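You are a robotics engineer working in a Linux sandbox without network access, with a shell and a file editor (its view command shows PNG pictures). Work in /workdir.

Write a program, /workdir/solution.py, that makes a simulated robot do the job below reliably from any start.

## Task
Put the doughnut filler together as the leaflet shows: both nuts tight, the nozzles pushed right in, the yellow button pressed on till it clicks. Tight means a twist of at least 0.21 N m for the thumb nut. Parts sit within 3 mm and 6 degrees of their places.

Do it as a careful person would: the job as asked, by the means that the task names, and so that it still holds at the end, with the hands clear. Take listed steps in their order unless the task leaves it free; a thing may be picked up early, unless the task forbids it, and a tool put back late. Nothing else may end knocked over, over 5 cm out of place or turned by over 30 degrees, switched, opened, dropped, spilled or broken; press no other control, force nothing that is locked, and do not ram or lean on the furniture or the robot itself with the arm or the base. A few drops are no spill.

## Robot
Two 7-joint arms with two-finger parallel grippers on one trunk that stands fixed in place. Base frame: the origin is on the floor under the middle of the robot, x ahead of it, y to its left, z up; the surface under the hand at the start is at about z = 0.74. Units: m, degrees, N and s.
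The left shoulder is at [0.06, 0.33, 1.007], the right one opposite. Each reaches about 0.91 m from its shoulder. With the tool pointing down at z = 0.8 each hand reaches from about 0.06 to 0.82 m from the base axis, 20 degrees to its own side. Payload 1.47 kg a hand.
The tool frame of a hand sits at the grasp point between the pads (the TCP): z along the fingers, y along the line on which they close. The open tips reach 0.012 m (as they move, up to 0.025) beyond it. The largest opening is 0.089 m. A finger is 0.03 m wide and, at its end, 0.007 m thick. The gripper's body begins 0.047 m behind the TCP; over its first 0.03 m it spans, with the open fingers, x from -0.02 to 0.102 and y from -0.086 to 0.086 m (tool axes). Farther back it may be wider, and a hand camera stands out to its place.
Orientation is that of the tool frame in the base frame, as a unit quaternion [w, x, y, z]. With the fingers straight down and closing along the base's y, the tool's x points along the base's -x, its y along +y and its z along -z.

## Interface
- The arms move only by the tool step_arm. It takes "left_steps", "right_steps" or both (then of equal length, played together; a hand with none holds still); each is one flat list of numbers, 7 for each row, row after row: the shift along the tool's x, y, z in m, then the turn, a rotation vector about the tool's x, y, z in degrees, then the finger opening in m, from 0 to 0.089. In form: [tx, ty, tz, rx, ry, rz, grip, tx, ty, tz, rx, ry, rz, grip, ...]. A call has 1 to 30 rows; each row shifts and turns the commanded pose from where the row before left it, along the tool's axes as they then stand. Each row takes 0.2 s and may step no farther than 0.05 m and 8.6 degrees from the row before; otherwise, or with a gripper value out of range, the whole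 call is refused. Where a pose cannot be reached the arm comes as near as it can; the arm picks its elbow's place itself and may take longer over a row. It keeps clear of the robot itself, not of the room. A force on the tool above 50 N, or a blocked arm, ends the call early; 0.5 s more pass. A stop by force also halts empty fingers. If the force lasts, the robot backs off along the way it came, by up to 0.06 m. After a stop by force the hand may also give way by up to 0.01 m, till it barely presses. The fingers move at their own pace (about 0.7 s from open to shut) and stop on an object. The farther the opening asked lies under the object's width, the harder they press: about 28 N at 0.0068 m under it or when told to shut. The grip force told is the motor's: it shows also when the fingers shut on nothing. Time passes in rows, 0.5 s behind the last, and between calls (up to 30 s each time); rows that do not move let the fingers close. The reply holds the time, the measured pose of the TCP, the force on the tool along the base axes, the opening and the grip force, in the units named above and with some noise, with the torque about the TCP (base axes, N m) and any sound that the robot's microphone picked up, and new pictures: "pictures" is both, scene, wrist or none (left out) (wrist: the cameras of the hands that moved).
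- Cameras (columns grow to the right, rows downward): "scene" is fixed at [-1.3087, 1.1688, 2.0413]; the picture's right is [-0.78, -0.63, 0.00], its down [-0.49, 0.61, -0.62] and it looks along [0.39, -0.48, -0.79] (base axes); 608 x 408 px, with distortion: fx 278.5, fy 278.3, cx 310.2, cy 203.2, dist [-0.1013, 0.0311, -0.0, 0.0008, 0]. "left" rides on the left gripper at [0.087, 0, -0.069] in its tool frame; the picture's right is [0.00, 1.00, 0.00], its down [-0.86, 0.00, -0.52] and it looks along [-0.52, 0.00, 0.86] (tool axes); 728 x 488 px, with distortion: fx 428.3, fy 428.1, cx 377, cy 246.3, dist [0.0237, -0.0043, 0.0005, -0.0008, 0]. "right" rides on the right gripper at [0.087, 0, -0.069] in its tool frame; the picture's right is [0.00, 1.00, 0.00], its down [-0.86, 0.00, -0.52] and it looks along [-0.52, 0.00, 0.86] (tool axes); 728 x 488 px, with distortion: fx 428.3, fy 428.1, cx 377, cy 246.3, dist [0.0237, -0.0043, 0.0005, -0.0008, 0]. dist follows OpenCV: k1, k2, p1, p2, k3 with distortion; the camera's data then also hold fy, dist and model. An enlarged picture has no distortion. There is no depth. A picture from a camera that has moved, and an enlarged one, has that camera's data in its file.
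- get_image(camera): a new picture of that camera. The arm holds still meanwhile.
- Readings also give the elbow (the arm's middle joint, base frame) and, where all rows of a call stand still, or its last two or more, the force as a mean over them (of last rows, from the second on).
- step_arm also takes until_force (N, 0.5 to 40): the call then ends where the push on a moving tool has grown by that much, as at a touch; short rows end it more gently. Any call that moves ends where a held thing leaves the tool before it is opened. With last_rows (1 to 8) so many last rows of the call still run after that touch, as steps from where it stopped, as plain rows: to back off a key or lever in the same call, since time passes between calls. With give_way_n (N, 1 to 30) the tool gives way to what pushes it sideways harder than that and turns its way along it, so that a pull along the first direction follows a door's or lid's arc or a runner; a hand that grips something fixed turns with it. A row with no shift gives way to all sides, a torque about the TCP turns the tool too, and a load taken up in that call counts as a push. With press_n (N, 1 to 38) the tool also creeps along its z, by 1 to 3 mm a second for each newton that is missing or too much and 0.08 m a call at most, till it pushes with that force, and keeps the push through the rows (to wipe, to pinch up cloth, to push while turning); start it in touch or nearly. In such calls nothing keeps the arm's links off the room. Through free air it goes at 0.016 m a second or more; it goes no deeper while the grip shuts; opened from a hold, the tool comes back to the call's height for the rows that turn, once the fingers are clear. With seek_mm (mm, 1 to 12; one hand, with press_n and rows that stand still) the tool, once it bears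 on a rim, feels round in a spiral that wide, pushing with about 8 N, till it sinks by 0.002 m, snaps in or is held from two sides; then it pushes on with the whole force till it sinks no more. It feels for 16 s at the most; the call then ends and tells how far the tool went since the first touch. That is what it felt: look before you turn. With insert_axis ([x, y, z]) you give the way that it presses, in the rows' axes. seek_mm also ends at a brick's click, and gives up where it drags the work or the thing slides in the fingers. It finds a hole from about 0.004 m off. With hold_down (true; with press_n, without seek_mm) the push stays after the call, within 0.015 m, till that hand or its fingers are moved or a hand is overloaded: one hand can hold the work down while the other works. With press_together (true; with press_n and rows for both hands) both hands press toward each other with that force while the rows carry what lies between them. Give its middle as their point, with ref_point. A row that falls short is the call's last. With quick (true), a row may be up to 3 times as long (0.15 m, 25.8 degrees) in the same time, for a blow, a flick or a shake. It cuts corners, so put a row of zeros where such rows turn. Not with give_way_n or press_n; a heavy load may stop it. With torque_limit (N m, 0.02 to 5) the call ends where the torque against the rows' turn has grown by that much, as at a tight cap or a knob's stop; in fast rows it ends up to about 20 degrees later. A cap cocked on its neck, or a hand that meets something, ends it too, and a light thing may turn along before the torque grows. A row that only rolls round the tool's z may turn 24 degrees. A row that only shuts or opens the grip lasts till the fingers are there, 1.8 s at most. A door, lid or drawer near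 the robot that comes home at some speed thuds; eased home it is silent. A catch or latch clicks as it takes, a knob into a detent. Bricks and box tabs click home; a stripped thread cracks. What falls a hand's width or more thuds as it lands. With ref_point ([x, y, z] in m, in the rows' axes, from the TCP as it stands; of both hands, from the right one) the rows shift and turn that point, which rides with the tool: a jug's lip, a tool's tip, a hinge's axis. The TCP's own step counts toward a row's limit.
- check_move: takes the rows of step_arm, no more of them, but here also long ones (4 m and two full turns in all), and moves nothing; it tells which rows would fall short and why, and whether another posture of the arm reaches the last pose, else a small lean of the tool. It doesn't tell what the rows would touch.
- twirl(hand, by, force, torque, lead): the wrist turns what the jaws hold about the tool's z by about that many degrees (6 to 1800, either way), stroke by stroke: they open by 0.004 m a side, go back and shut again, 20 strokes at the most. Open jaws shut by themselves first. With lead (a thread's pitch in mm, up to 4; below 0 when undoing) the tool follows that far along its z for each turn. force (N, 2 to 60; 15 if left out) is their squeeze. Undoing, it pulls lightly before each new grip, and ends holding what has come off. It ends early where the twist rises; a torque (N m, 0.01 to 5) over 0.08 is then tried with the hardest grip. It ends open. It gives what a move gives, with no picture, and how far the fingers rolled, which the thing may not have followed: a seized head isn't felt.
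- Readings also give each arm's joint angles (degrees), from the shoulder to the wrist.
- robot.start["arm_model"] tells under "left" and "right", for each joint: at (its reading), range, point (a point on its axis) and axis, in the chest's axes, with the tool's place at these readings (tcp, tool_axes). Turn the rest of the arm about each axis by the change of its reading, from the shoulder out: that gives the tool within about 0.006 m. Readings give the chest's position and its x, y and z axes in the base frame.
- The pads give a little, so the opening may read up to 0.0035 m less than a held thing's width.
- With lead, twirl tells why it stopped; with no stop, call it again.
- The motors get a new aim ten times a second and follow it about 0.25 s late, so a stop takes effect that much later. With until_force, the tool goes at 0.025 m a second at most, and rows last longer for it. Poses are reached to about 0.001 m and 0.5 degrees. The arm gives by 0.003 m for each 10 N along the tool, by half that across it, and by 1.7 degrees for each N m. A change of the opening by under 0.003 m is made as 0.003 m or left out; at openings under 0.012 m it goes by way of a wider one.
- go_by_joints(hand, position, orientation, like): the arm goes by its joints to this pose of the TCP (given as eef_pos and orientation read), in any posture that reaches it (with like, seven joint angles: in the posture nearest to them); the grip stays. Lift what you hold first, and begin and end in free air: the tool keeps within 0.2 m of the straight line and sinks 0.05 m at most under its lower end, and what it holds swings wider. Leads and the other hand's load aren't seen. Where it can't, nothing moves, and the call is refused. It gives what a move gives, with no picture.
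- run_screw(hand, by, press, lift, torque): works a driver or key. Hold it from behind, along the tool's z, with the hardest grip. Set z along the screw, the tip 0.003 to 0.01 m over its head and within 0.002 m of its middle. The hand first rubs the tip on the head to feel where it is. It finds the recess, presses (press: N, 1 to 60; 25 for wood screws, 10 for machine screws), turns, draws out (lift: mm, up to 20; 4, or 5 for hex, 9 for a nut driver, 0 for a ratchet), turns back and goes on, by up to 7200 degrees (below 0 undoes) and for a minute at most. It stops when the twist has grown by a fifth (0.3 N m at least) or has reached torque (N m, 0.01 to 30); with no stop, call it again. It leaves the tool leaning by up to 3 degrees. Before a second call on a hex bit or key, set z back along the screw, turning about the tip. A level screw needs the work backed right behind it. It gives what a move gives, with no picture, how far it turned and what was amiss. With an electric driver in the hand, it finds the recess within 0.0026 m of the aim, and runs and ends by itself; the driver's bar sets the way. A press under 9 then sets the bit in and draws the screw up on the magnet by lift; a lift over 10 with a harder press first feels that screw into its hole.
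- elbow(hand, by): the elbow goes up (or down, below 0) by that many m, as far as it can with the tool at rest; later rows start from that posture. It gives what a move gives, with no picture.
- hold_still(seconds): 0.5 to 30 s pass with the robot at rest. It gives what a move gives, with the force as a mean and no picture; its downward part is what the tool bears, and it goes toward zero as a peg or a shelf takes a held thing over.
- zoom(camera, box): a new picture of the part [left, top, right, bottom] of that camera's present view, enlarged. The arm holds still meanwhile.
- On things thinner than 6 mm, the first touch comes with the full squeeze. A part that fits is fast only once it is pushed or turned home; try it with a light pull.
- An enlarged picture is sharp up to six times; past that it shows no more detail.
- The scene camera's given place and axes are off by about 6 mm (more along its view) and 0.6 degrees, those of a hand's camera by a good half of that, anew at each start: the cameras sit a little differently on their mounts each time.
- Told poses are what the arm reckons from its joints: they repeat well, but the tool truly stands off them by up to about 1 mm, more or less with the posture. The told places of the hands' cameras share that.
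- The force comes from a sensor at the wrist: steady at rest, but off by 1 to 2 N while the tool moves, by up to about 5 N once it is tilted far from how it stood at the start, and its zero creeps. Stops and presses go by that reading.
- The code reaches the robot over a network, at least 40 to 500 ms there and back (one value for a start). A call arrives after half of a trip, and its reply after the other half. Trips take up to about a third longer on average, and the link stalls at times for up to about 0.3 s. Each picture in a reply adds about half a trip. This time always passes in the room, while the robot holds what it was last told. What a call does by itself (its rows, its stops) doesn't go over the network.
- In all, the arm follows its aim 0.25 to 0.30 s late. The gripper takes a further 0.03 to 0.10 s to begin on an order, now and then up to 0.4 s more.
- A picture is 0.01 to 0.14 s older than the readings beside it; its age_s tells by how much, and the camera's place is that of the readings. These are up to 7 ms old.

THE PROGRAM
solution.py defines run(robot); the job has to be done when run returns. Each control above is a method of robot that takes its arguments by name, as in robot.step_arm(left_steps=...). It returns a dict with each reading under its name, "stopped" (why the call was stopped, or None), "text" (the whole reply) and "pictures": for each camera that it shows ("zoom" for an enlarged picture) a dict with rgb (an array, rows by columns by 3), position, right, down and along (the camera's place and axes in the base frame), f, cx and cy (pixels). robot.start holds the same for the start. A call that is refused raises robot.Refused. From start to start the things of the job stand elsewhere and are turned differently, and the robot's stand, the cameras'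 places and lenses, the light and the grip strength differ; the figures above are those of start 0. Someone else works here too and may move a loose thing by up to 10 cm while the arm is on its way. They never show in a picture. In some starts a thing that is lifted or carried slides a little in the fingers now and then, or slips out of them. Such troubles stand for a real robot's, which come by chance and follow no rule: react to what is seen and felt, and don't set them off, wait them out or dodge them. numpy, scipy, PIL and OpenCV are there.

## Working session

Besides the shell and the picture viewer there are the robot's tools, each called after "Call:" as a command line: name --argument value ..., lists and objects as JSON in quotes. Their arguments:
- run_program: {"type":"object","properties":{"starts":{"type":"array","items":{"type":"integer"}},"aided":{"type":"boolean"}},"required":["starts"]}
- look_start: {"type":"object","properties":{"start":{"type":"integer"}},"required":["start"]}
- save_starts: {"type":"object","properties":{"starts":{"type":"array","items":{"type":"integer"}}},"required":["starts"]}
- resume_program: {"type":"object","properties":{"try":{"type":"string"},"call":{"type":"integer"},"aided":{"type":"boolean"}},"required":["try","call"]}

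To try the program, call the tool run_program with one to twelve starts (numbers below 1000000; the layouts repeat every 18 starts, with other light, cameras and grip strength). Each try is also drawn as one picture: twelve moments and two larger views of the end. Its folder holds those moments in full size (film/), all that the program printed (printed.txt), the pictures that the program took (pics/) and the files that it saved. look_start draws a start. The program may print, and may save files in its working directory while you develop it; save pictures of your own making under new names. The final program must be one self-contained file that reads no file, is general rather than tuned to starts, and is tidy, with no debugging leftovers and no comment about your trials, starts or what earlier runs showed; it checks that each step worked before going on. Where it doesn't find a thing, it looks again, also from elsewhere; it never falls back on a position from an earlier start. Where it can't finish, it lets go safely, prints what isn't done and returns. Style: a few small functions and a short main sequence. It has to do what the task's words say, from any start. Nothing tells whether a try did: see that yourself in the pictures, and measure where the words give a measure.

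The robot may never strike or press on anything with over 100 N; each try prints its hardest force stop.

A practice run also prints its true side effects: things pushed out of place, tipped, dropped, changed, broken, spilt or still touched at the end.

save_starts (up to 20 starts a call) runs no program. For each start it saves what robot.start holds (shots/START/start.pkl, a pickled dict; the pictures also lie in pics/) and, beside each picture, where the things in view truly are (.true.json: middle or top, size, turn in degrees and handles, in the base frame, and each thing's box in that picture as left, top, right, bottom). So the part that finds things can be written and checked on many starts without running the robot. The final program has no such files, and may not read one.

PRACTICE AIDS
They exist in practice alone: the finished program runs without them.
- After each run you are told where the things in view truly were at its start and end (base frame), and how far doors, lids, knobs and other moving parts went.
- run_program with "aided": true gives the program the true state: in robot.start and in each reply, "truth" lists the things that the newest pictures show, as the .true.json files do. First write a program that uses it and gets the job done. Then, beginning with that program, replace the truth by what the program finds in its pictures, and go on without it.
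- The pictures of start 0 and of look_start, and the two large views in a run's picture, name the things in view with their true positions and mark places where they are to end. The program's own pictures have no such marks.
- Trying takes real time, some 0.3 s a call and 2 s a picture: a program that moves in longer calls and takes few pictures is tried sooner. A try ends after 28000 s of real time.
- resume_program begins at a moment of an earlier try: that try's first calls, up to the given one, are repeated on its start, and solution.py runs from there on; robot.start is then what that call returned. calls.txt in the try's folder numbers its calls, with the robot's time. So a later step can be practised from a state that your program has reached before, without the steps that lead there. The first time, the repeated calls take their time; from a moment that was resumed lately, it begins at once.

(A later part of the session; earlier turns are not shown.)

View /workdir/dev/a.png

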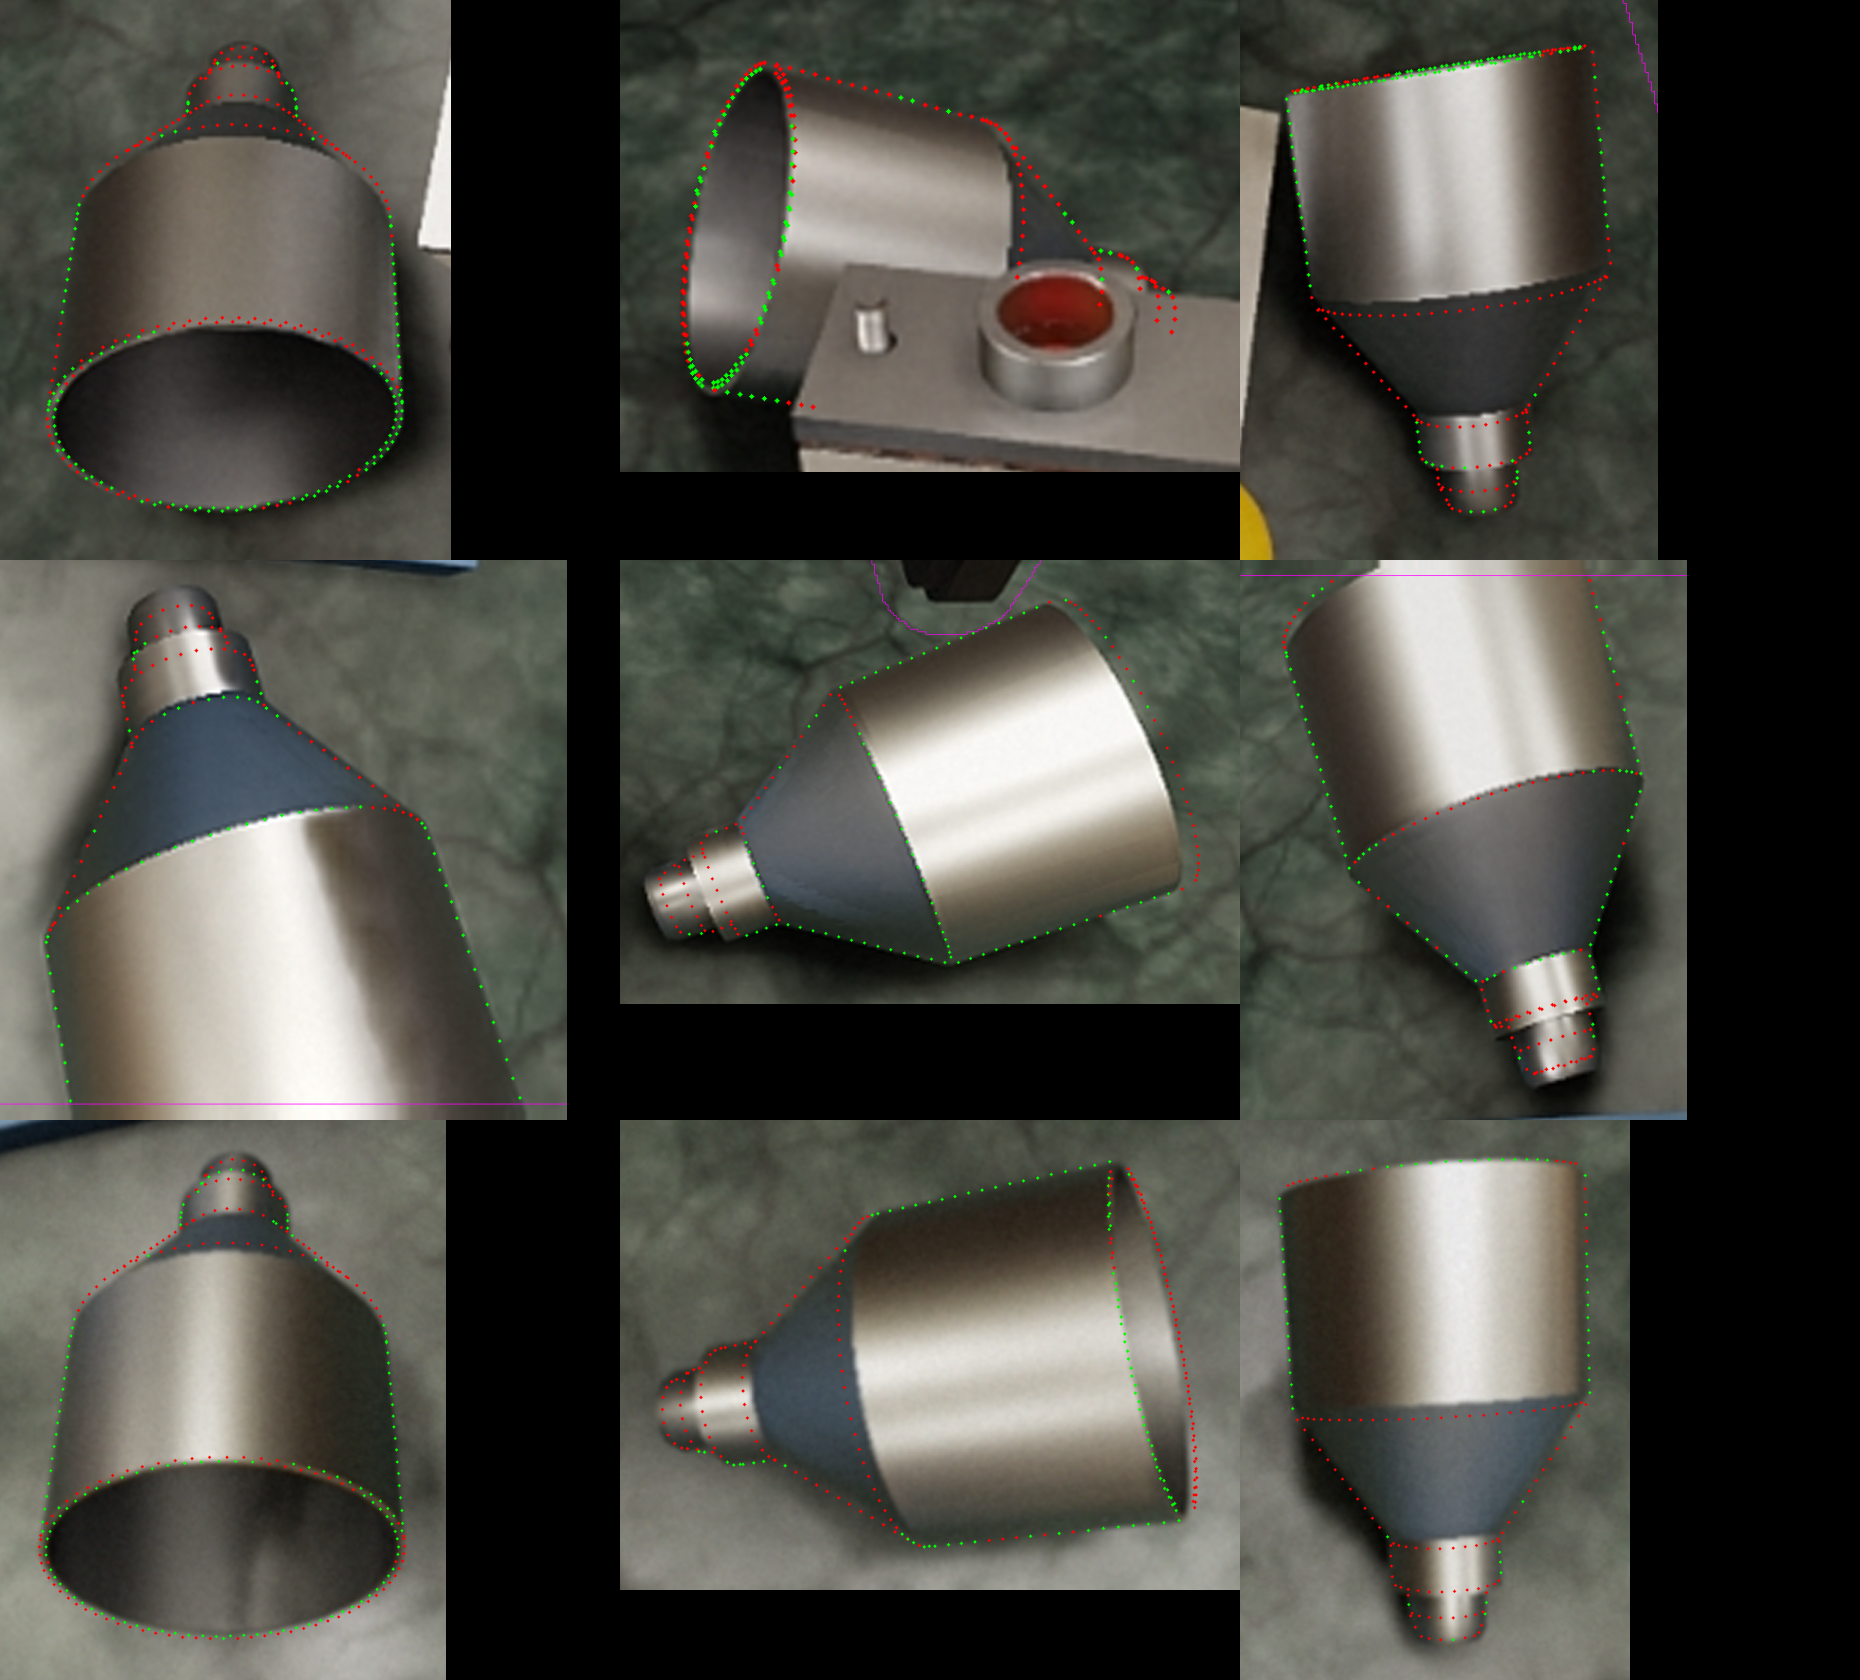

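```bash
cd /workdir; ls; wc -l src/*; cat src/a_geo.py src/b_parts.py
```

```text
dev
pics
runs
shots
solution.py
src
src_018
src_v1
src_v2
start0
  187 src/a_geo.py
  146 src/b_parts.py
  274 src/c_vision.py
  156 src/d_arm.py
  252 src/e_survey.py
  123 src/f_plan.py
  351 src/g_task.py
   49 src/z_dev.py
 1538 total
"""Assembles the doughnut filler in the leaflet's order.

Lengths are in mm and angles in degrees; a pose is a 4 x 4 matrix in the robot's base frame.
Parts are modelled by boxes and cones, found by fitting the models' edges to the hand cameras'
pictures, and put in place with guarded moves.
"""
import collections
import contextlib
import copy
import functools
import itertools

import cv2
import numpy as np
from scipy.ndimage import maximum_filter1d
from scipy.spatial.transform import Rotation

inv, norm = np.linalg.inv, np.linalg.norm
TABLE = 740.0
BOARD_TOP = 22.0
UP = np.array([0, 0, 1.0])


class Setback(Exception):
    """A step did not work out; it may be tried again."""


# ---------------------------------------------------------------- geometry

def pose(x=0.0, y=0.0, z=0.0, yaw=0.0, pitch=0.0, roll=0.0):
    T = np.eye(4)
    T[:3, :3] = Rotation.from_euler("ZYX", [yaw, pitch, roll], degrees=True).as_matrix()
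    T[:3, 3] = x, y, z
    return T


def shifted(T, shift):
    T = T.copy()
    T[:3, 3] += shift
    return T


def twisted(delta):
    """The pose that shifts by delta[:3] and turns by the rotation vector delta[3:]."""
    T = pose(*delta[:3])
    T[:3, :3] = Rotation.from_rotvec(delta[3:], degrees=True).as_matrix()
    return T


def carry(T, points):
    return points @ T[:3, :3].T + T[:3, 3]


def turn_between(A, B):
    return Rotation.from_matrix(A[:3, :3].T @ B[:3, :3]).as_rotvec(degrees=True)


def between(A, B, share):
    return shifted(A @ twisted(np.r_[0, 0, 0, share * turn_between(A, B)]), share * (B - A)[:3, 3])


def unit(v):
    return v / (norm(v, axis=-1, keepdims=True) + 1e-9)


def line(a, b, spacing):
    """Rows of (point, tangent) along a straight edge."""
    count = int(norm(b - a) / spacing + 0.5)
    points = a + np.outer((np.arange(count) + 0.5) / max(count, 1), b - a)
    return np.c_[points, np.tile(unit(b - a), (count, 1))]


def ring(radius, z, spacing, lobes):
    angle = np.linspace(0, 2 * np.pi, max(10, int(2 * np.pi * radius / spacing)), endpoint=False)
    radius = radius - lobes * np.cos(6 * angle)
    points = np.c_[radius * np.cos(angle), radius * np.sin(angle), np.full(len(angle), z)]
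    return np.c_[points, unit(np.roll(points, 1, 0) - np.roll(points, -1, 0))]


class Box:
    """A box; `faint` says how many of its levels of edges, from the bottom up, do not show well in a picture."""

    def __init__(self, length, width, z0, z1, at=np.eye(4), faint=0):
        self.at, self.faint = at @ pose(z=(z0 + z1) / 2), faint
        self.half = np.array([length, width, z1 - z0]) / 2

    def distance(self, points):
        q = np.abs(points) - self.half
        return norm(np.maximum(q, 0), axis=-1) + np.minimum(q.max(-1), 0)

    def edges(self, spacing, eye=None):
        rows = [np.zeros((0, 6))]
        for axis, s1, s2 in itertools.product(range(3), (-1, 1), (-1, 1)):
            along, n1, n2 = np.roll(np.eye(3), -axis, 0) * [[1], [s1], [s2]] * self.half
            if eye is None or np.sign((n1 + n2)[2]) + 1 >= self.faint:
                rows.append(line(n1 + n2 - along, n1 + n2 + along, spacing))
        return np.vstack(rows)


class Cone:
    """A frustum round z, with six `lobes` this high; with no height it is just a circle, such as a hole's mouth."""

    def __init__(self, r0, z0, r1=None, z1=None, at=np.eye(4), lobes=0.0):
        self.at, self.r0, self.z0, self.lobes = at, r0, z0, lobes
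        self.r1, self.z1 = (r0, z0) if r1 is None else (r1, z1)
        self.slope = (self.r1 - r0) / max(self.z1 - z0, 1e-6)

    def distance(self, points):
        z = points[..., 2]
        wall = self.r0 - self.lobes + self.slope * (np.clip(z, self.z0, self.z1) - self.z0)
        side = (np.hypot(points[..., 0], points[..., 1]) - wall) / np.hypot(1, self.slope)
        return np.maximum(side, np.maximum(self.z0 - z, z - self.z1))

    def edges(self, spacing, eye=None):
        rows = [ring(self.r1, self.z1, spacing, self.lobes)]
        if self.z1 == self.z0:
            return rows[0]
        sides = np.arange(4) * np.pi / 2
        if eye is not None:
            cosine = (self.r0 + self.slope * (eye[2] - self.z0)) / norm(eye[:2])
            sides = np.arctan2(eye[1], eye[0]) + np.array([-1, 1]) * np.arccos(cosine) if abs(cosine) < 1 else []
        for angle in sides:
            out = np.array([np.cos(angle), np.sin(angle), 0])
            rows.append(line(self.r0 * out + [0, 0, self.z0], self.r1 * out + [0, 0, self.z1], spacing))
        return np.vstack(rows + [ring(self.r0, self.z0, spacing, self.lobes)])


def turned(*profile, **options):
    """The cones of a turned part, from its (radius, height) corners."""
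    return [Cone(*a, *b, **options) for a, b in zip(profile, profile[1:]) if b[1] > a[1]]


class Body:
    def __init__(self, solids, place=None, spacing=5.0):
        self.solids, self.pose, self.spacing = solids, place, spacing
        self.clouds = [carry(solid.at, solid.edges(5.0)[:, :3]) for solid in solids]
        self.hull = np.vstack(self.clouds)
        self.middle = (self.hull.min(0) + self.hull.max(0)) / 2
        self.radius = norm(self.hull - self.middle, axis=1).max()

    def edges(self, spacing, eye=None):
        rows = []
        for solid in self.solids:
            e = solid.edges(spacing, None if eye is None else carry(inv(solid.at), eye))
            rows.append(np.c_[carry(solid.at, e[:, :3]), e[:, 3:] @ solid.at[:3, :3].T])
        return np.vstack(rows)

    def distance(self, points, place=None):
        """Signed distance of points from the body; far ones get a lower bound."""
        local = carry(inv(self.pose if place is None else place), points)
        distance = norm(local - self.middle, axis=-1) - self.radius
        near = distance < 15
        if near.any():
            distance[near] = np.min([s.distance(carry(inv(s.at), local[near])) for s in self.solids], axis=0)
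        return distance

    def centre(self):
        return carry(self.pose, self.middle)

    def top(self):
        return carry(self.pose, self.hull)[:, 2].max()


def gap(body, place, other, other_place):
    if norm(carry(place, body.middle) - carry(other_place, other.middle)) > body.radius + other.radius + 15:
        return 15.0
    return min(other.distance(carry(place, body.hull), other_place).min(),
               body.distance(carry(other_place, other.hull), place).min())


def clearance(body, place, others):
    """The least gap between a body at this place and the other bodies or the table."""
    return min([carry(place, body.hull)[:, 2].min() - TABLE] + [gap(body, place, other, other.pose) for other in others])


def cell(points):
    """Where points lie on a relief map, as (column, row)."""
    return np.clip(points[..., :2] / 5 + [20.5, 220.5], 0, [259, 439]).astype(np.int32)


def relief(placed, up=1):
    """A map, 5 mm a cell, of how high these (body, pose) pairs reach; with up=-1, of minus how low."""
    image = np.full((440, 260), -1e4, np.float32)
    clouds = [carry(place, cloud) * [1, 1, up] for body, place in placed for cloud in body.clouds]
    for cloud in sorted(clouds, key=lambda cloud: cloud[:, 2].max()):
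        cv2.fillConvexPoly(image, cv2.convexHull(cell(cloud)), cloud[:, 2].max())
    return image


# ---------------------------------------------------------------- the parts

DOWN = pose(pitch=180)                  # fingers straight down
STUD_X, PLINTH_Y, PLINTH_TOP, STUD_TOP = 78.0, 40.0, 60.0, 127.0
VALVE_X, SLEEVE_X, PORT_X, PORT_Z = -34.0, 40.0, 32.0, 15.0
FENCE_Y, DECK = -40.0, 28.0


class Part(Body):
    """A piece of the filler, with its origin in the middle of its underside.

    It is pinched across `width` at one of `spots`, which then lies one of `depths` behind the fingertips.
    It fits in so many `ways` round its axis, it can rest at these `tilts`, and it may have a telling `hue`.
    """

    def __init__(self, name, solids, width, spots, depths, ways=24, leans=range(-165, 181, 15), rolls=(0,),
                 tilts=(0,), hue=None, spacing=1.5):
        super().__init__(solids, spacing=spacing)
        self.name, self.width, self.ways, self.tilts, self.hue = name, width, ways, tilts, hue
        self.choices, self.depths = (spots, leans, rolls, depths), depths

    def alike(self, place):
        return [place @ pose(yaw=360 * k / self.ways) for k in range(self.ways)]

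    def grasps(self):
        """(awkwardness, tool pose in the part's frame), the plainest first."""
        found, spots = [], self.choices[0]
        offsets, flips = ((0, 10, -10), (0,)) if self.ways > 2 else ((0,), (0, 180)[:3 - self.ways])
        for spot, lean, roll, depth, offset, flip in itertools.product(*self.choices, offsets, flips):
            grasp = pose(*spot, flip, lean, roll) @ DOWN @ pose(offset, 0, depth - fingertip(self.width))
            if self.width < 5 or gap(self, np.eye(4), gripper(self.width + 3), grasp) > 0:
                cost = (norm(np.subtract(spot, spots[0])) + abs(depth - self.depths[0]) + abs(offset)) / 20
                found.append((cost + (abs(roll) + min(abs(lean), abs(abs(lean) - 90) + 15)) / 30, grasp))
        return sorted(found, key=lambda item: item[0])


def holes(z, valve_radius):
    radii = {-STUD_X: 4.5, VALVE_X: valve_radius, SLEEVE_X: 13.4, STUD_X: 4.5}
    return [Cone(radius, z, at=pose(x)) for x, radius in radii.items()]


def make_base():
    solids = [Box(216.7, 156.6, 0, DECK, faint=2), Box(182, 53.4, DECK, PLINTH_TOP, pose(0, PLINTH_Y), faint=2)]
    for side in (-1, 1):
        solids += turned((3.9, PLINTH_TOP), (3.9, STUD_TOP - 1.2), (2.9, STUD_TOP), at=pose(side * STUD_X, PLINTH_Y))
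        solids.append(Box(2.4, 63.5, DECK, DECK + 6, pose(side * 62.5, FENCE_Y)))
        solids += [Box(32, 2.4, DECK, DECK + 6, pose(side * 46, FENCE_Y + y)) for y in (-30.5, 30.5)]
    spots = [(x, PLINTH_Y, PLINTH_TOP - 10) for x in (0, -25, 25)]
    return Part("base", solids, 56, spots, (10, 5), 1, (0, 15, -15, 30, -30), (0, 6, -6, 12, -12), spacing=4)


def make_parts():
    ports = [Cone(5.2, 0, at=pose(x, -28, PORT_Z, roll=90)) for x in (-PORT_X, PORT_X)]
    collar = [Cone(18.3, 8, 18.3, 23.6, pose(VALVE_X)), Cone(13.4, 23.6, at=pose(VALVE_X))]
    pan = [Box(length, width, 0, 20, pose(side * x, side * y), faint=2)
           for length, width, x, y in ((120, 1.2, 0, 27.4), (1.2, 56, 59.4, 0)) for side in (-1, 1)] + [Box(116, 52, 0, 3.5, faint=3)]
    valve = turned((8, 0), (9.7, 2.3), (9.7, 8), (5.9, 10.1), (5.9, 26))
    sleeve = turned((12.4, 0), (12.4, 31.6)) + [Cone(8.2, 31.6), Cone(8.2, 0)]
    nut = turned((8.2, 0), (8.2, 17.5)) + turned((14.4, 17.5), (14.4, 27.5), (12.2, 29.8), lobes=0.55) + [Cone(4, 0)]
    nozzle = turned((3, 0), (5, 6), (5, 20), (8.5, 20), (8.5, 42), (3.5, 46), (3.5, 91))
    plunger = turned((7.6, 0), (7.6, 85), (4.9, 85), (4.9, 96.5))
    button = turned((11.5, 0), (11.5, 14.5), (18.6, 16.1), (18.6, 24.8), (0.1, 28))
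    hopper = turned((10.5, 0), (13, 8), (13, 18), (18, 18), (18, 32), (47.7, 76), (47.7, 146)) + [Cone(46, 146)]
    lid = turned((45, 0), (45, 6), (49, 6), (49, 9), (7, 9), (7, 23), (14, 23), (14, 34), (0.1, 37))
    flat, along = dict(leans=(0, 15, -15, 30, -30, 45, -45), spacing=3), (0, -25, 25, -50, 50)
    parts = [
        make_base(),
        Part("pan", pan, 56, [(x, 0, 20) for x in along[:3]], (12, 7), 2, tilts=(0, 90, 180), **flat),
        Part("block", [Box(184, 56, 0, 42)] + holes(42, 10.4) + ports, 56, [(x, 0, 30) for x in along], (18, 8), 1, tilts=(0, 90, 180, 270), **flat),
        Part("valve", valve, 12, [(0, 0, 22), (0, 0, 24)], (4.5, 9), tilts=(0, 102), hue=0),
        Part("sleeve", sleeve, 25, [(0, 0, 25), (0, 0, 18)], (7, 4), tilts=(0, 90)),
        Part("gasket", [Box(184, 52, 0, 3)] + holes(3, 10.3), 52, [(x, 0, 1.5) for x in along], (4, 1), 1, hue=22, **flat),
        Part("plate", [Box(184, 56, 0, 8)] + holes(8, 13.4) + collar, 56, [(x, 0, 4) for x in along], (5, 2), 1, tilts=(0, 180), **flat),
        *(Part(f"nut {n}", nut, 28.5, [(0, 0, 23)], (4.5, 9), tilts=(0, 71, 90, 180)) for n in (1, 2)),
        *(Part(f"nozzle {n}", nozzle, 17, [(0, 0, 33)], (7, 11, 4), 72, tilts=(90,)) for n in (1, 2)),
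        Part("plunger", plunger, 15.2, [(0, 0, 72), (0, 0, 55)], (12, 5), tilts=(0, 90)),
        Part("button", button, 38, [(0, 0, 20)], (10, 5), tilts=(0, 65, 90, 180), hue=50, spacing=2),
        Part("hopper", hopper, 4, [(0, 45.6, 134), (0, -45.6, 134)], (12, 5), leans=range(-60, 61, 15), tilts=(0, 64, 90), spacing=4),
        Part("lid", lid, 28, [(0, 0, 28)], (11, 5), tilts=(0, 144), spacing=3),
    ]
    return {part.name: part for part in parts}


def make_boards():
    """The drying boards: one has ribs and cradles, the other holes."""
    ribs = [Box(8, 60, BOARD_TOP, 30, pose(x, y)) for x in (-61, 61) for y in (-36, -128)]
    cradles = [Box(6, width, z0, z1, pose(x, 140 + y)) for x in (-106.5, -53.5, 21.5, 75)
               for width, y, z0, z1 in ((24, 0, BOARD_TOP, 34), (6, -9, 34, 41), (6, 9, 34, 41))]
    sockets = [Cone(radius, BOARD_TOP, at=pose(x, y)) for radius, x, y in ((9, -90, -50), (9, -15, -50), (8.5, 30, 10), (14, 70, 105))]
    return [Body([Box(250, 330, 0, BOARD_TOP), *fittings], spacing=4) for fittings in (ribs + cradles, sockets)]


# Where to look first for each part: the rests that the two drying boards have for them.
RESTS = [
    {"gasket": pose(0, -128, 30), "plate": pose(0, -36, 30), "block": pose(0, 60, 22),
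     "nozzle 1": pose(13.5, 140, 39, pitch=90), "nozzle 2": pose(-114.5, 140, 39, pitch=90)},
    {"pan": pose(-50, -128, 22), "valve": pose(80, -125, 22), "sleeve": pose(80, -50, 22),
     "nut 1": pose(-90, -50, 15), "nut 2": pose(-15, -50, 15), "plunger": pose(30, 10, 4),
     "button": pose(-50, 8, 22), "hopper": pose(70, 105, 4), "lid": pose(-70, 105, 22)},
]

# The leaflet's order: part, what it goes on, its place there, how far it slides on along its own axis,
# and how much of that way is left to its weight, its thread or its catch.
Step = collections.namedtuple("Step", "part host seat travel left", defaults=[0])
STEPS = [
    Step("pan", "base", pose(0, FENCE_Y, DECK), 6),
    Step("block", "base", pose(0, PLINTH_Y, PLINTH_TOP), 67),
    Step("valve", "block", pose(VALVE_X, 0, 26), 16),
    Step("sleeve", "block", pose(SLEEVE_X, 0, 26), 16),
    Step("gasket", "base", pose(0, PLINTH_Y, PLINTH_TOP + 42), 25, 3),
    Step("plate", "base", pose(0, PLINTH_Y, PLINTH_TOP + 45), 22),
    Step("nut 1", "base", pose(-STUD_X, PLINTH_Y, PLINTH_TOP + 53), 14, 7.3),
    Step("nut 2", "base", pose(STUD_X, PLINTH_Y, PLINTH_TOP + 53), 14, 7.3),
    Step("nozzle 1", "block", pose(-PORT_X, -8, PORT_Z, roll=90), 20),
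    Step("nozzle 2", "block", pose(PORT_X, -8, PORT_Z, roll=90), 20),
    Step("plunger", "sleeve", pose(), 32),
    Step("button", "plunger", pose(z=85), 12, 2.5),
    Step("hopper", "plate", pose(VALVE_X, 0, 6), 18),
    Step("lid", "hopper", pose(z=139), 7),
]


def gripper_solids(opening):
    """Fingers, links, palm, wrist and camera in the tool frame."""
    tip, solids = fingertip(opening), []
    for side in (-1, 1):
        inner = opening / 2
        solids += [Box(30, 7, tip - 10, tip, pose(0, side * (inner + 3.5))),
                   Box(30, 13, tip - 55, tip - 10, pose(0, side * (inner + 6.5))),
                   Box(16, 26, -85, tip - 62, pose(0, side * (39 + 0.76 * inner))),
                   Box(16, 22, tip - 70, tip - 42, pose(0, side * (inner + 20)))]
    return solids + [Box(46, 112, -77, -45), Box(72, 112, -150, -77), Box(34, 36, -124, -79, pose(-44)),
                     Cone(52, -270, 52, -150), Box(84, 40, -102, -60, pose(70))]


def fingertip(opening):
    """How far the tips reach beyond the TCP; they swing forward as they close."""
    return np.sqrt(55 ** 2 - (opening / 2 - 9) ** 2) - 30


@functools.lru_cache(None)
def gripper(opening):
    return Body(gripper_solids(opening))
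```

```bash
cd /workdir; cat src/c_vision.py
```

```text
# ---------------------------------------------------------------- seeing

FLAT = np.array([4, 4, 0, 0, 0, 3.0])    # how far a fit may move a resting thing: x, y, z and three turns
LOOSE = np.array([4, 4, 6, 8, 8, 8.0])
ARM_ERROR = np.array([0.4, 0.4, 0.4, 0.04, 0.04, 0.04])
RAY_STEPS = np.array([1.5, 3, 5, 8, 12, 17, 23, 30, 40, 52, 66, 82, 100, 125, 150])
CLUTTER = 0.8
OFFSETS = np.arange(-16, 16.1, 0.25)     # pixels across an edge


class View:
    """An undistorted hand-camera picture.

    `mount` is that camera's correction, shared by its views; `blockers` are point clouds that hide the table.
    """

    def __init__(self, picture, mount, blockers):
        self.K = np.array([[picture["f"], 0, picture["cx"]], [0, picture["fy"], picture["cy"]], [0, 0, 1]])
        self.told, self.mount = pose(*1000 * np.array(picture["position"])), mount
        axes = np.c_[picture["right"], picture["down"], picture["along"]]
        self.told[:3, :3] = Rotation.from_matrix(axes).as_matrix()
        rgb = np.ascontiguousarray(picture["rgb"])
        maps = cv2.initUndistortRectifyMap(self.K, np.array(picture["dist"]), None, self.K, rgb.shape[1::-1], cv2.CV_32F)
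        self.rgb = cv2.remap(rgb, *maps, cv2.INTER_CUBIC, borderMode=cv2.BORDER_REPLICATE)
        smooth = cv2.GaussianBlur(self.rgb.astype(np.float32), (0, 0), 0.6)
        self.slopes = [(2 * cv2.Sobel(smooth, cv2.CV_32F, *d)).astype(np.int16) for d in ((1, 0), (0, 1))]
        self.inside = np.pad(np.ones(np.subtract(rgb.shape[:2], 10), np.uint8), 5)
        hidden = np.zeros_like(self.inside)
        for points in blockers:
            self.cover(hidden, points)
        self.open, self.responses = self.inside * (1 - hidden), {}

    def cover(self, mask, points):
        ahead = points[carry(inv(self.told), points)[:, 2] > 10]
        if len(ahead):
            outline = cv2.convexHull(self.project(ahead).astype(np.int32))
            cv2.fillConvexPoly(mask, outline, 1)
            cv2.polylines(mask, [outline], True, 1, 16)

    def pose(self):
        return self.told @ twisted(self.mount)

    def project(self, points):
        q = carry(inv(self.pose()), points) @ self.K.T
        return q[..., :2] / np.maximum(q[..., 2:], 1)

    def pick(self, image, uv, *channel):
        """The image's values at these pixels; those outside get the border's."""
        u, v = [np.clip(uv[..., i] + 0.5, 0, image.shape[1 - i] - 1).astype(int) for i in (0, 1)]
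        return image[(v, u) + channel]

    def outline(self, body, place, others=(), sparse=1, faint=False):
        """The body's edge points that face the camera unhidden, and the edges' normals in the picture."""
        eye = self.pose()[:3, 3]
        edges = body.edges(sparse * body.spacing, carry(inv(place), eye))
        if faint:
            edges = np.vstack([edges, body.edges(body.spacing)])
        points, tangents = carry(place, edges[:, :3]), edges[:, 3:] @ place[:3, :3].T
        rays = points[:, None] + unit(eye - points)[:, None] * RAY_STEPS[:, None]
        depth = np.min([body.distance(rays, place)] + [o.distance(rays) for o in others if o is not body], axis=0)
        along = self.project(points + 0.1 * tangents) - self.project(points)
        seen = (depth.min(1) > -0.1) & (norm(np.cross(tangents, unit(eye - points)), axis=1) > 0.3)
        return points[seen], unit(along[seen, ::-1] * [-1, 1])

    def ignore(self, bodies, screens):
        """Wipes out the edges of known bodies, and all that the screens cover."""
        known = np.zeros_like(self.open)
        for body in bodies:
            points, normals = self.outline(body, body.pose, bodies, faint=True)
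            uv, along = self.project(points), normals[:, ::-1] * [-1, 1] * body.spacing
            cv2.polylines(known, np.int32(np.stack([uv - along, uv + along], 1) + 0.5), False, 1, 4)
        for body in screens:
            self.cover(known, carry(body.pose, body.hull))
        self.open, self.responses = self.open * (1 - known), {}
        self.slopes = [slope * self.open[..., None] for slope in self.slopes]

    def response(self, spread):
        """For eight directions, one under the other: how clear an edge lies within `spread` pixels, and the mask."""
        if spread not in self.responses:
            gx, gy = np.float32(self.slopes) / 16
            angle = np.arctan2(2 * (gx * gy).sum(2), (gx * gx - gy * gy).sum(2)) / 2
            strength = np.clip(np.sqrt((gx * gx + gy * gy).sum(2)) / 14 - 0.2, 0, 1)
            disc = cv2.getStructuringElement(cv2.MORPH_ELLIPSE, (2 * spread + 1,) * 2)
            layers = [cv2.dilate(strength * (np.abs(np.cos(angle - k * np.pi / 8)) > 0.96), disc) for k in range(8)]
            layers = [np.dstack([layer - CLUTTER * cv2.blur(layer, (61, 61)), np.ones_like(layer)]) for layer in layers]
            self.responses[spread] = np.vstack(np.int8(100 * np.array(layers)) * np.int8(self.open[..., None]))
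        return self.responses[spread]

    def evidence(self, body, place, poses, blur):
        """For each of these poses near `place`: how many outline points lie near edges, and how many there are.

        Points out of sight count only in part.
        """
        points, normals = self.outline(body, place, sparse=2)
        if not len(points):
            return np.zeros((len(poses), 2))
        spread = int(np.clip(blur * self.K[0, 0] / norm((self.pose() - place)[:3, 3]), 1, 6))
        local = inv(place) @ np.c_[points, np.ones(len(points))].T
        u, v, depth = (np.float32(self.K @ inv(self.pose())[:3] @ poses) @ np.float32(local)).transpose(1, 0, 2)
        layer = np.float32(np.round(np.arctan2(normals[:, 1], normals[:, 0]) * 8 / np.pi) % 8 * len(self.open))
        found = cv2.remap(self.response(spread).view(np.uint8), u / depth,
                          np.clip(v / depth, 0, len(self.open) - 1) + layer, cv2.INTER_NEAREST).view(np.int8)
        return np.c_[found[..., 0].sum(1), 0.7 * found[..., 1].sum(1) + 30 * len(points)] / 100

    def probe(self, body, others, held=False):
        """For each edge point in sight: its place, how its picture moves with it, and the edges at OFFSETS."""
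        points, normals = self.outline(body, body.pose, others)
        seen = self.pick(self.inside if held else self.open, self.project(points)) > 0
        points, normals = points[seen], normals[seen]
        if not len(points):
            return points, points, np.zeros((0, len(OFFSETS)))
        uv, tangents = self.project(points), normals[:, ::-1] * [-1, 1]
        probes = uv[:, None] + normals[:, None] * OFFSETS[:, None]
        slope = np.stack([sum(cv2.remap(g, (probes + k * tangents[:, None]).astype(np.float32), None, cv2.INTER_CUBIC)
                              for k in (-1.5, 0, 1.5)) / 48 for g in self.slopes], -1)
        across, along = [norm(np.einsum("nscd,nd->nsc", slope, d), axis=2) for d in (normals, tangents)]
        strength = np.maximum(across - 1.5 * along, 0) * (across >= maximum_filter1d(across, 5))
        strength[:, [0, -1]] = 0
        motion = np.stack([((self.project(points + 0.1 * e) - uv) * normals).sum(1) for e in np.eye(3)], 1) / 0.1
        return points, motion, strength ** 2 / (strength ** 2 + 25)


def jacobian(frame, points, motion):
    """How edge points move in the picture as they are shifted and turned in this frame."""
    motion = motion @ frame[:3, :3]
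    return np.c_[motion, np.radians(np.cross(carry(inv(frame), points), motion))]


def move(body, frame, delta):
    body.pose = frame @ twisted(delta) @ inv(frame) @ body.pose


def best_guess(J, edges, slack):
    """Tries many parameters within about `slack` of zero for those that put most points on edges."""
    random, best = np.random.default_rng(0), np.zeros((1, len(slack)))
    for pixels, blur in ((7, 1.8), (2, 1.2), (0.7, 0.8)):
        spread = np.linalg.cholesky(inv(J.T @ J / len(J) / pixels ** 2 * len(slack) / 2 + np.diag(slack ** -2.0)))
        tries = best[:, None] + random.normal(size=(len(best), 3000 // len(best), len(slack))) @ spread.T
        tries = np.vstack([best, *tries])
        gaps = np.arange(-12, 13) / 4
        worth = np.max([np.roll(edges, int(4 * g), 1) * np.exp(-0.5 * (g / blur) ** 2) for g in gaps], axis=0)
        worth[:, [0, -1]] = 0
        at = np.clip((tries @ J.T - OFFSETS[0]) * 4 + 0.5, 0, len(OFFSETS) - 1).astype(int)
        score = worth[np.arange(len(J)), at].mean(1) - 0.004 * ((tries / slack) ** 2).sum(1)
        best = tries[np.argsort(-score)[:12]]
    return best[0]


def refine(J, edges, step, so_far, slack, reaches=(1.2, 1.0, 0.8, 0.7, 0.7)):
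    """Least squares on the nearest edges; returns the step and how well each point then lies on an edge."""
    for reach in reaches:
        worth = edges * np.exp(-0.5 * ((OFFSETS - (J @ step)[:, None]) / reach) ** 2)
        weighted = J.T * worth.max(1)
        step = np.linalg.solve(weighted @ J + np.diag(slack ** -2.0),
                               weighted @ OFFSETS[worth.argmax(1)] - so_far / slack ** 2)
    return step, worth.max(1)


def fit(bodies, views, slack=FLAT, others=(), frame=None, held=False, least=8):
    """Moves the bodies as one onto the pictures' edges.

    Returns how well they fit, from 0 to 1, or NaN if fewer than `least` of their edge points are in sight.
    """
    frame = pose(*bodies[0].centre()) if frame is None else frame
    slack, total = np.maximum(slack, 1e-3), np.zeros(6)
    for first in (True, False):
        found = [view.probe(body, [*bodies, *others], held) for view in views for body in bodies]
        points, motion, edges = map(np.concatenate, zip(*found))
        if len(points) < (least if first else 1):
            return np.nan
        J, some = jacobian(frame, points, motion), slice(None, None, 1 + len(points) // 500)
        step = best_guess(J[some], edges[some], slack) if first else np.zeros(6)
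        step, worth = refine(J, edges, step, total, slack)
        total += step
        for body in bodies:
            move(body, frame, step)
    return worth.sum() / (len(worth) + 5)


def calibrate(bodies, views):
    """Finds one camera's mount, and the resting bodies' places, from where each view alone puts each body."""
    slack = np.r_[3, 3, 5, 0.3, 0.3, 0.3, np.tile(2 * FLAT, len(bodies)), np.tile(ARM_ERROR, len(views))] + 1e-3
    rows, misses = [], []
    for (i, body), (j, view) in itertools.product(enumerate(bodies, 1), enumerate(views, 1 + len(bodies))):
        points, motion, edges = view.probe(body, bodies)
        if len(points) < 100:
            continue
        own, free = jacobian(pose(*body.centre()), points, motion), np.array([6, 6, 6, 0.3, 0.3, 1.0])
        step, worth = refine(own, edges, best_guess(own, edges, free), 0, free)
        if worth.mean() > 0.35:
            J = np.zeros((len(points), len(slack)))
            J[:, :6] = J[:, 6 * j:6 * j + 6] = -jacobian(view.pose(), points, motion)
            J[:, 6 * i:6 * i + 6] = own
            rows.append(J * np.sqrt(worth)[:, None])
            misses.append(own @ step * np.sqrt(worth))
    if len(rows) < 3:
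        raise Setback("a hand camera could not be calibrated")
    J, so_far = np.vstack(rows), np.r_[views[0].mount, np.zeros(len(slack) - 6)]
    step = np.linalg.solve(J.T @ J + np.diag(slack ** -2.0), J.T @ np.concatenate(misses) - so_far / slack ** 2)
    views[0].mount += step[:6]
    for body, delta in zip(bodies, step[6:].reshape(-1, 6)):
        move(body, pose(*body.centre()), delta)


def likeness(body, views, place, poses, blur):
    """How well the body's outline lies on edges, to within `blur` mm, at each of these poses near `place`."""
    on_edges, count = sum(view.evidence(body, place, poses, blur) for view in views).T
    return on_edges / (count + 15)


def scan(body, views, places, span, step, ground=None):
    """Slides the body over a grid round each place, resting on the relief `ground` if there is one.

    Returns (likeness, pose) for the best few spots of each place, best first.
    """
    ticks = np.arange(-span, span + 0.1, step)
    ranked = []
    for place in places:
        poses = np.tile(place, (len(ticks) ** 2, 1, 1))
        poses[:, :2, 3] += list(itertools.product(ticks, ticks))
        if ground is not None:
            feet = carry(place, body.hull[::1 + len(body.hull) // 60]) + (poses - place)[:, None, :3, 3]
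            poses[:, 2, 3] += (ground[tuple(cell(feet).T[::-1])].T - feet[..., 2]).max(1)
        scores = likeness(body, views, place, poses, step / 2)
        peaks = np.flatnonzero(scores == cv2.dilate(scores.reshape(len(ticks), -1), np.ones((5, 5))).ravel())
        ranked += [(scores[i], poses[i]) for i in peaks[np.argsort(-scores[peaks])[:5]]]
    return sorted(ranked, key=lambda item: -item[0])


def climb(body, views, place):
    """Jiggles a rough pose in all six ways toward a better likeness; returns both."""
    random = np.random.default_rng(0)
    for blur in (3.5, 3.5, 2.5, 1.5, 1.5):
        steps = random.normal(size=(1000, 6)) * random.random((1000, 1)) * blur * np.repeat([2, 120 / max(body.radius, 25)], 3)
        turns = Rotation.from_rotvec(steps[:, 3:], degrees=True).as_matrix()
        poses = np.tile(place, (len(steps), 1, 1))
        poses[:, :3, :3] = turns @ place[:3, :3]
        poses[:, :3, 3] += steps[:, :3] + (place - poses)[:, :3, :3] @ body.middle
        sunk = TABLE - (poses[:, 2, :3] @ body.hull.T).min(1) - poses[:, 2, 3]
        scores = likeness(body, views, place, poses, blur) - 0.03 * np.maximum(sunk - 1, 0)
        place = poses[scores.argmax()]
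    return scores.max(), place


def hues(rgb):
    """Hue in degrees from -60 to 300, or NaN where the colour is pale or dark."""
    hsv = cv2.cvtColor(rgb.reshape(1, -1, 3).astype(np.float32), cv2.COLOR_RGB2HSV)[0]
    return np.where((hsv[:, 1] > 0.2) & (hsv[:, 2] > 35), (hsv[:, 0] + 60) % 360 - 60, np.nan)


def blue_boards(views):
    """Rough poses of the two blue drying boards, the left one first."""
    x, y = np.mgrid[150:1050:5, -900:1000:5]
    points = np.c_[x.ravel(), y.ravel(), np.full(x.size, TABLE + BOARD_TOP)]
    votes = np.zeros(x.size)
    for view in views:
        uv = view.project(points)
        votes += view.pick(view.open, uv) * np.where(np.abs(hues(view.pick(cv2.blur(view.rgb, (3, 3)), uv)) - 215) < 30, 1, -0.5)
    blue = cv2.morphologyEx((votes > 0).reshape(x.shape).astype(np.uint8), cv2.MORPH_OPEN, np.ones((2, 2)))
    blue = cv2.morphologyEx(blue, cv2.MORPH_CLOSE, np.ones((11, 11)))
    matches = []
    for yaw in range(0, 180, 3):
        a, b, _ = np.abs(np.mgrid[-250:251:5, -250:251:5, :1].reshape(3, -1).T @ pose(yaw=yaw)[:3, :3]).T
        edge = np.maximum(a - 125, b - 165).reshape(101, 101)
        overlap = cv2.filter2D(np.float32(blue), -1, np.select([edge < 0, edge < 30], [1, -0.5]), borderType=0)
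        matches += [(overlap.flat[i], yaw, i) for i in np.flatnonzero(overlap == cv2.dilate(overlap, np.ones((41, 41))))
                    if overlap.flat[i] > 1500]
    boards = []
    for _, yaw, i in sorted(matches, reverse=True):
        if all(norm(points[i, :2] - board[:2, 3]) > 240 for board in boards):
            boards.append(pose(*points[i, :2], TABLE, yaw))
    return sorted(boards[:2], key=lambda T: -T[1, 3])
```

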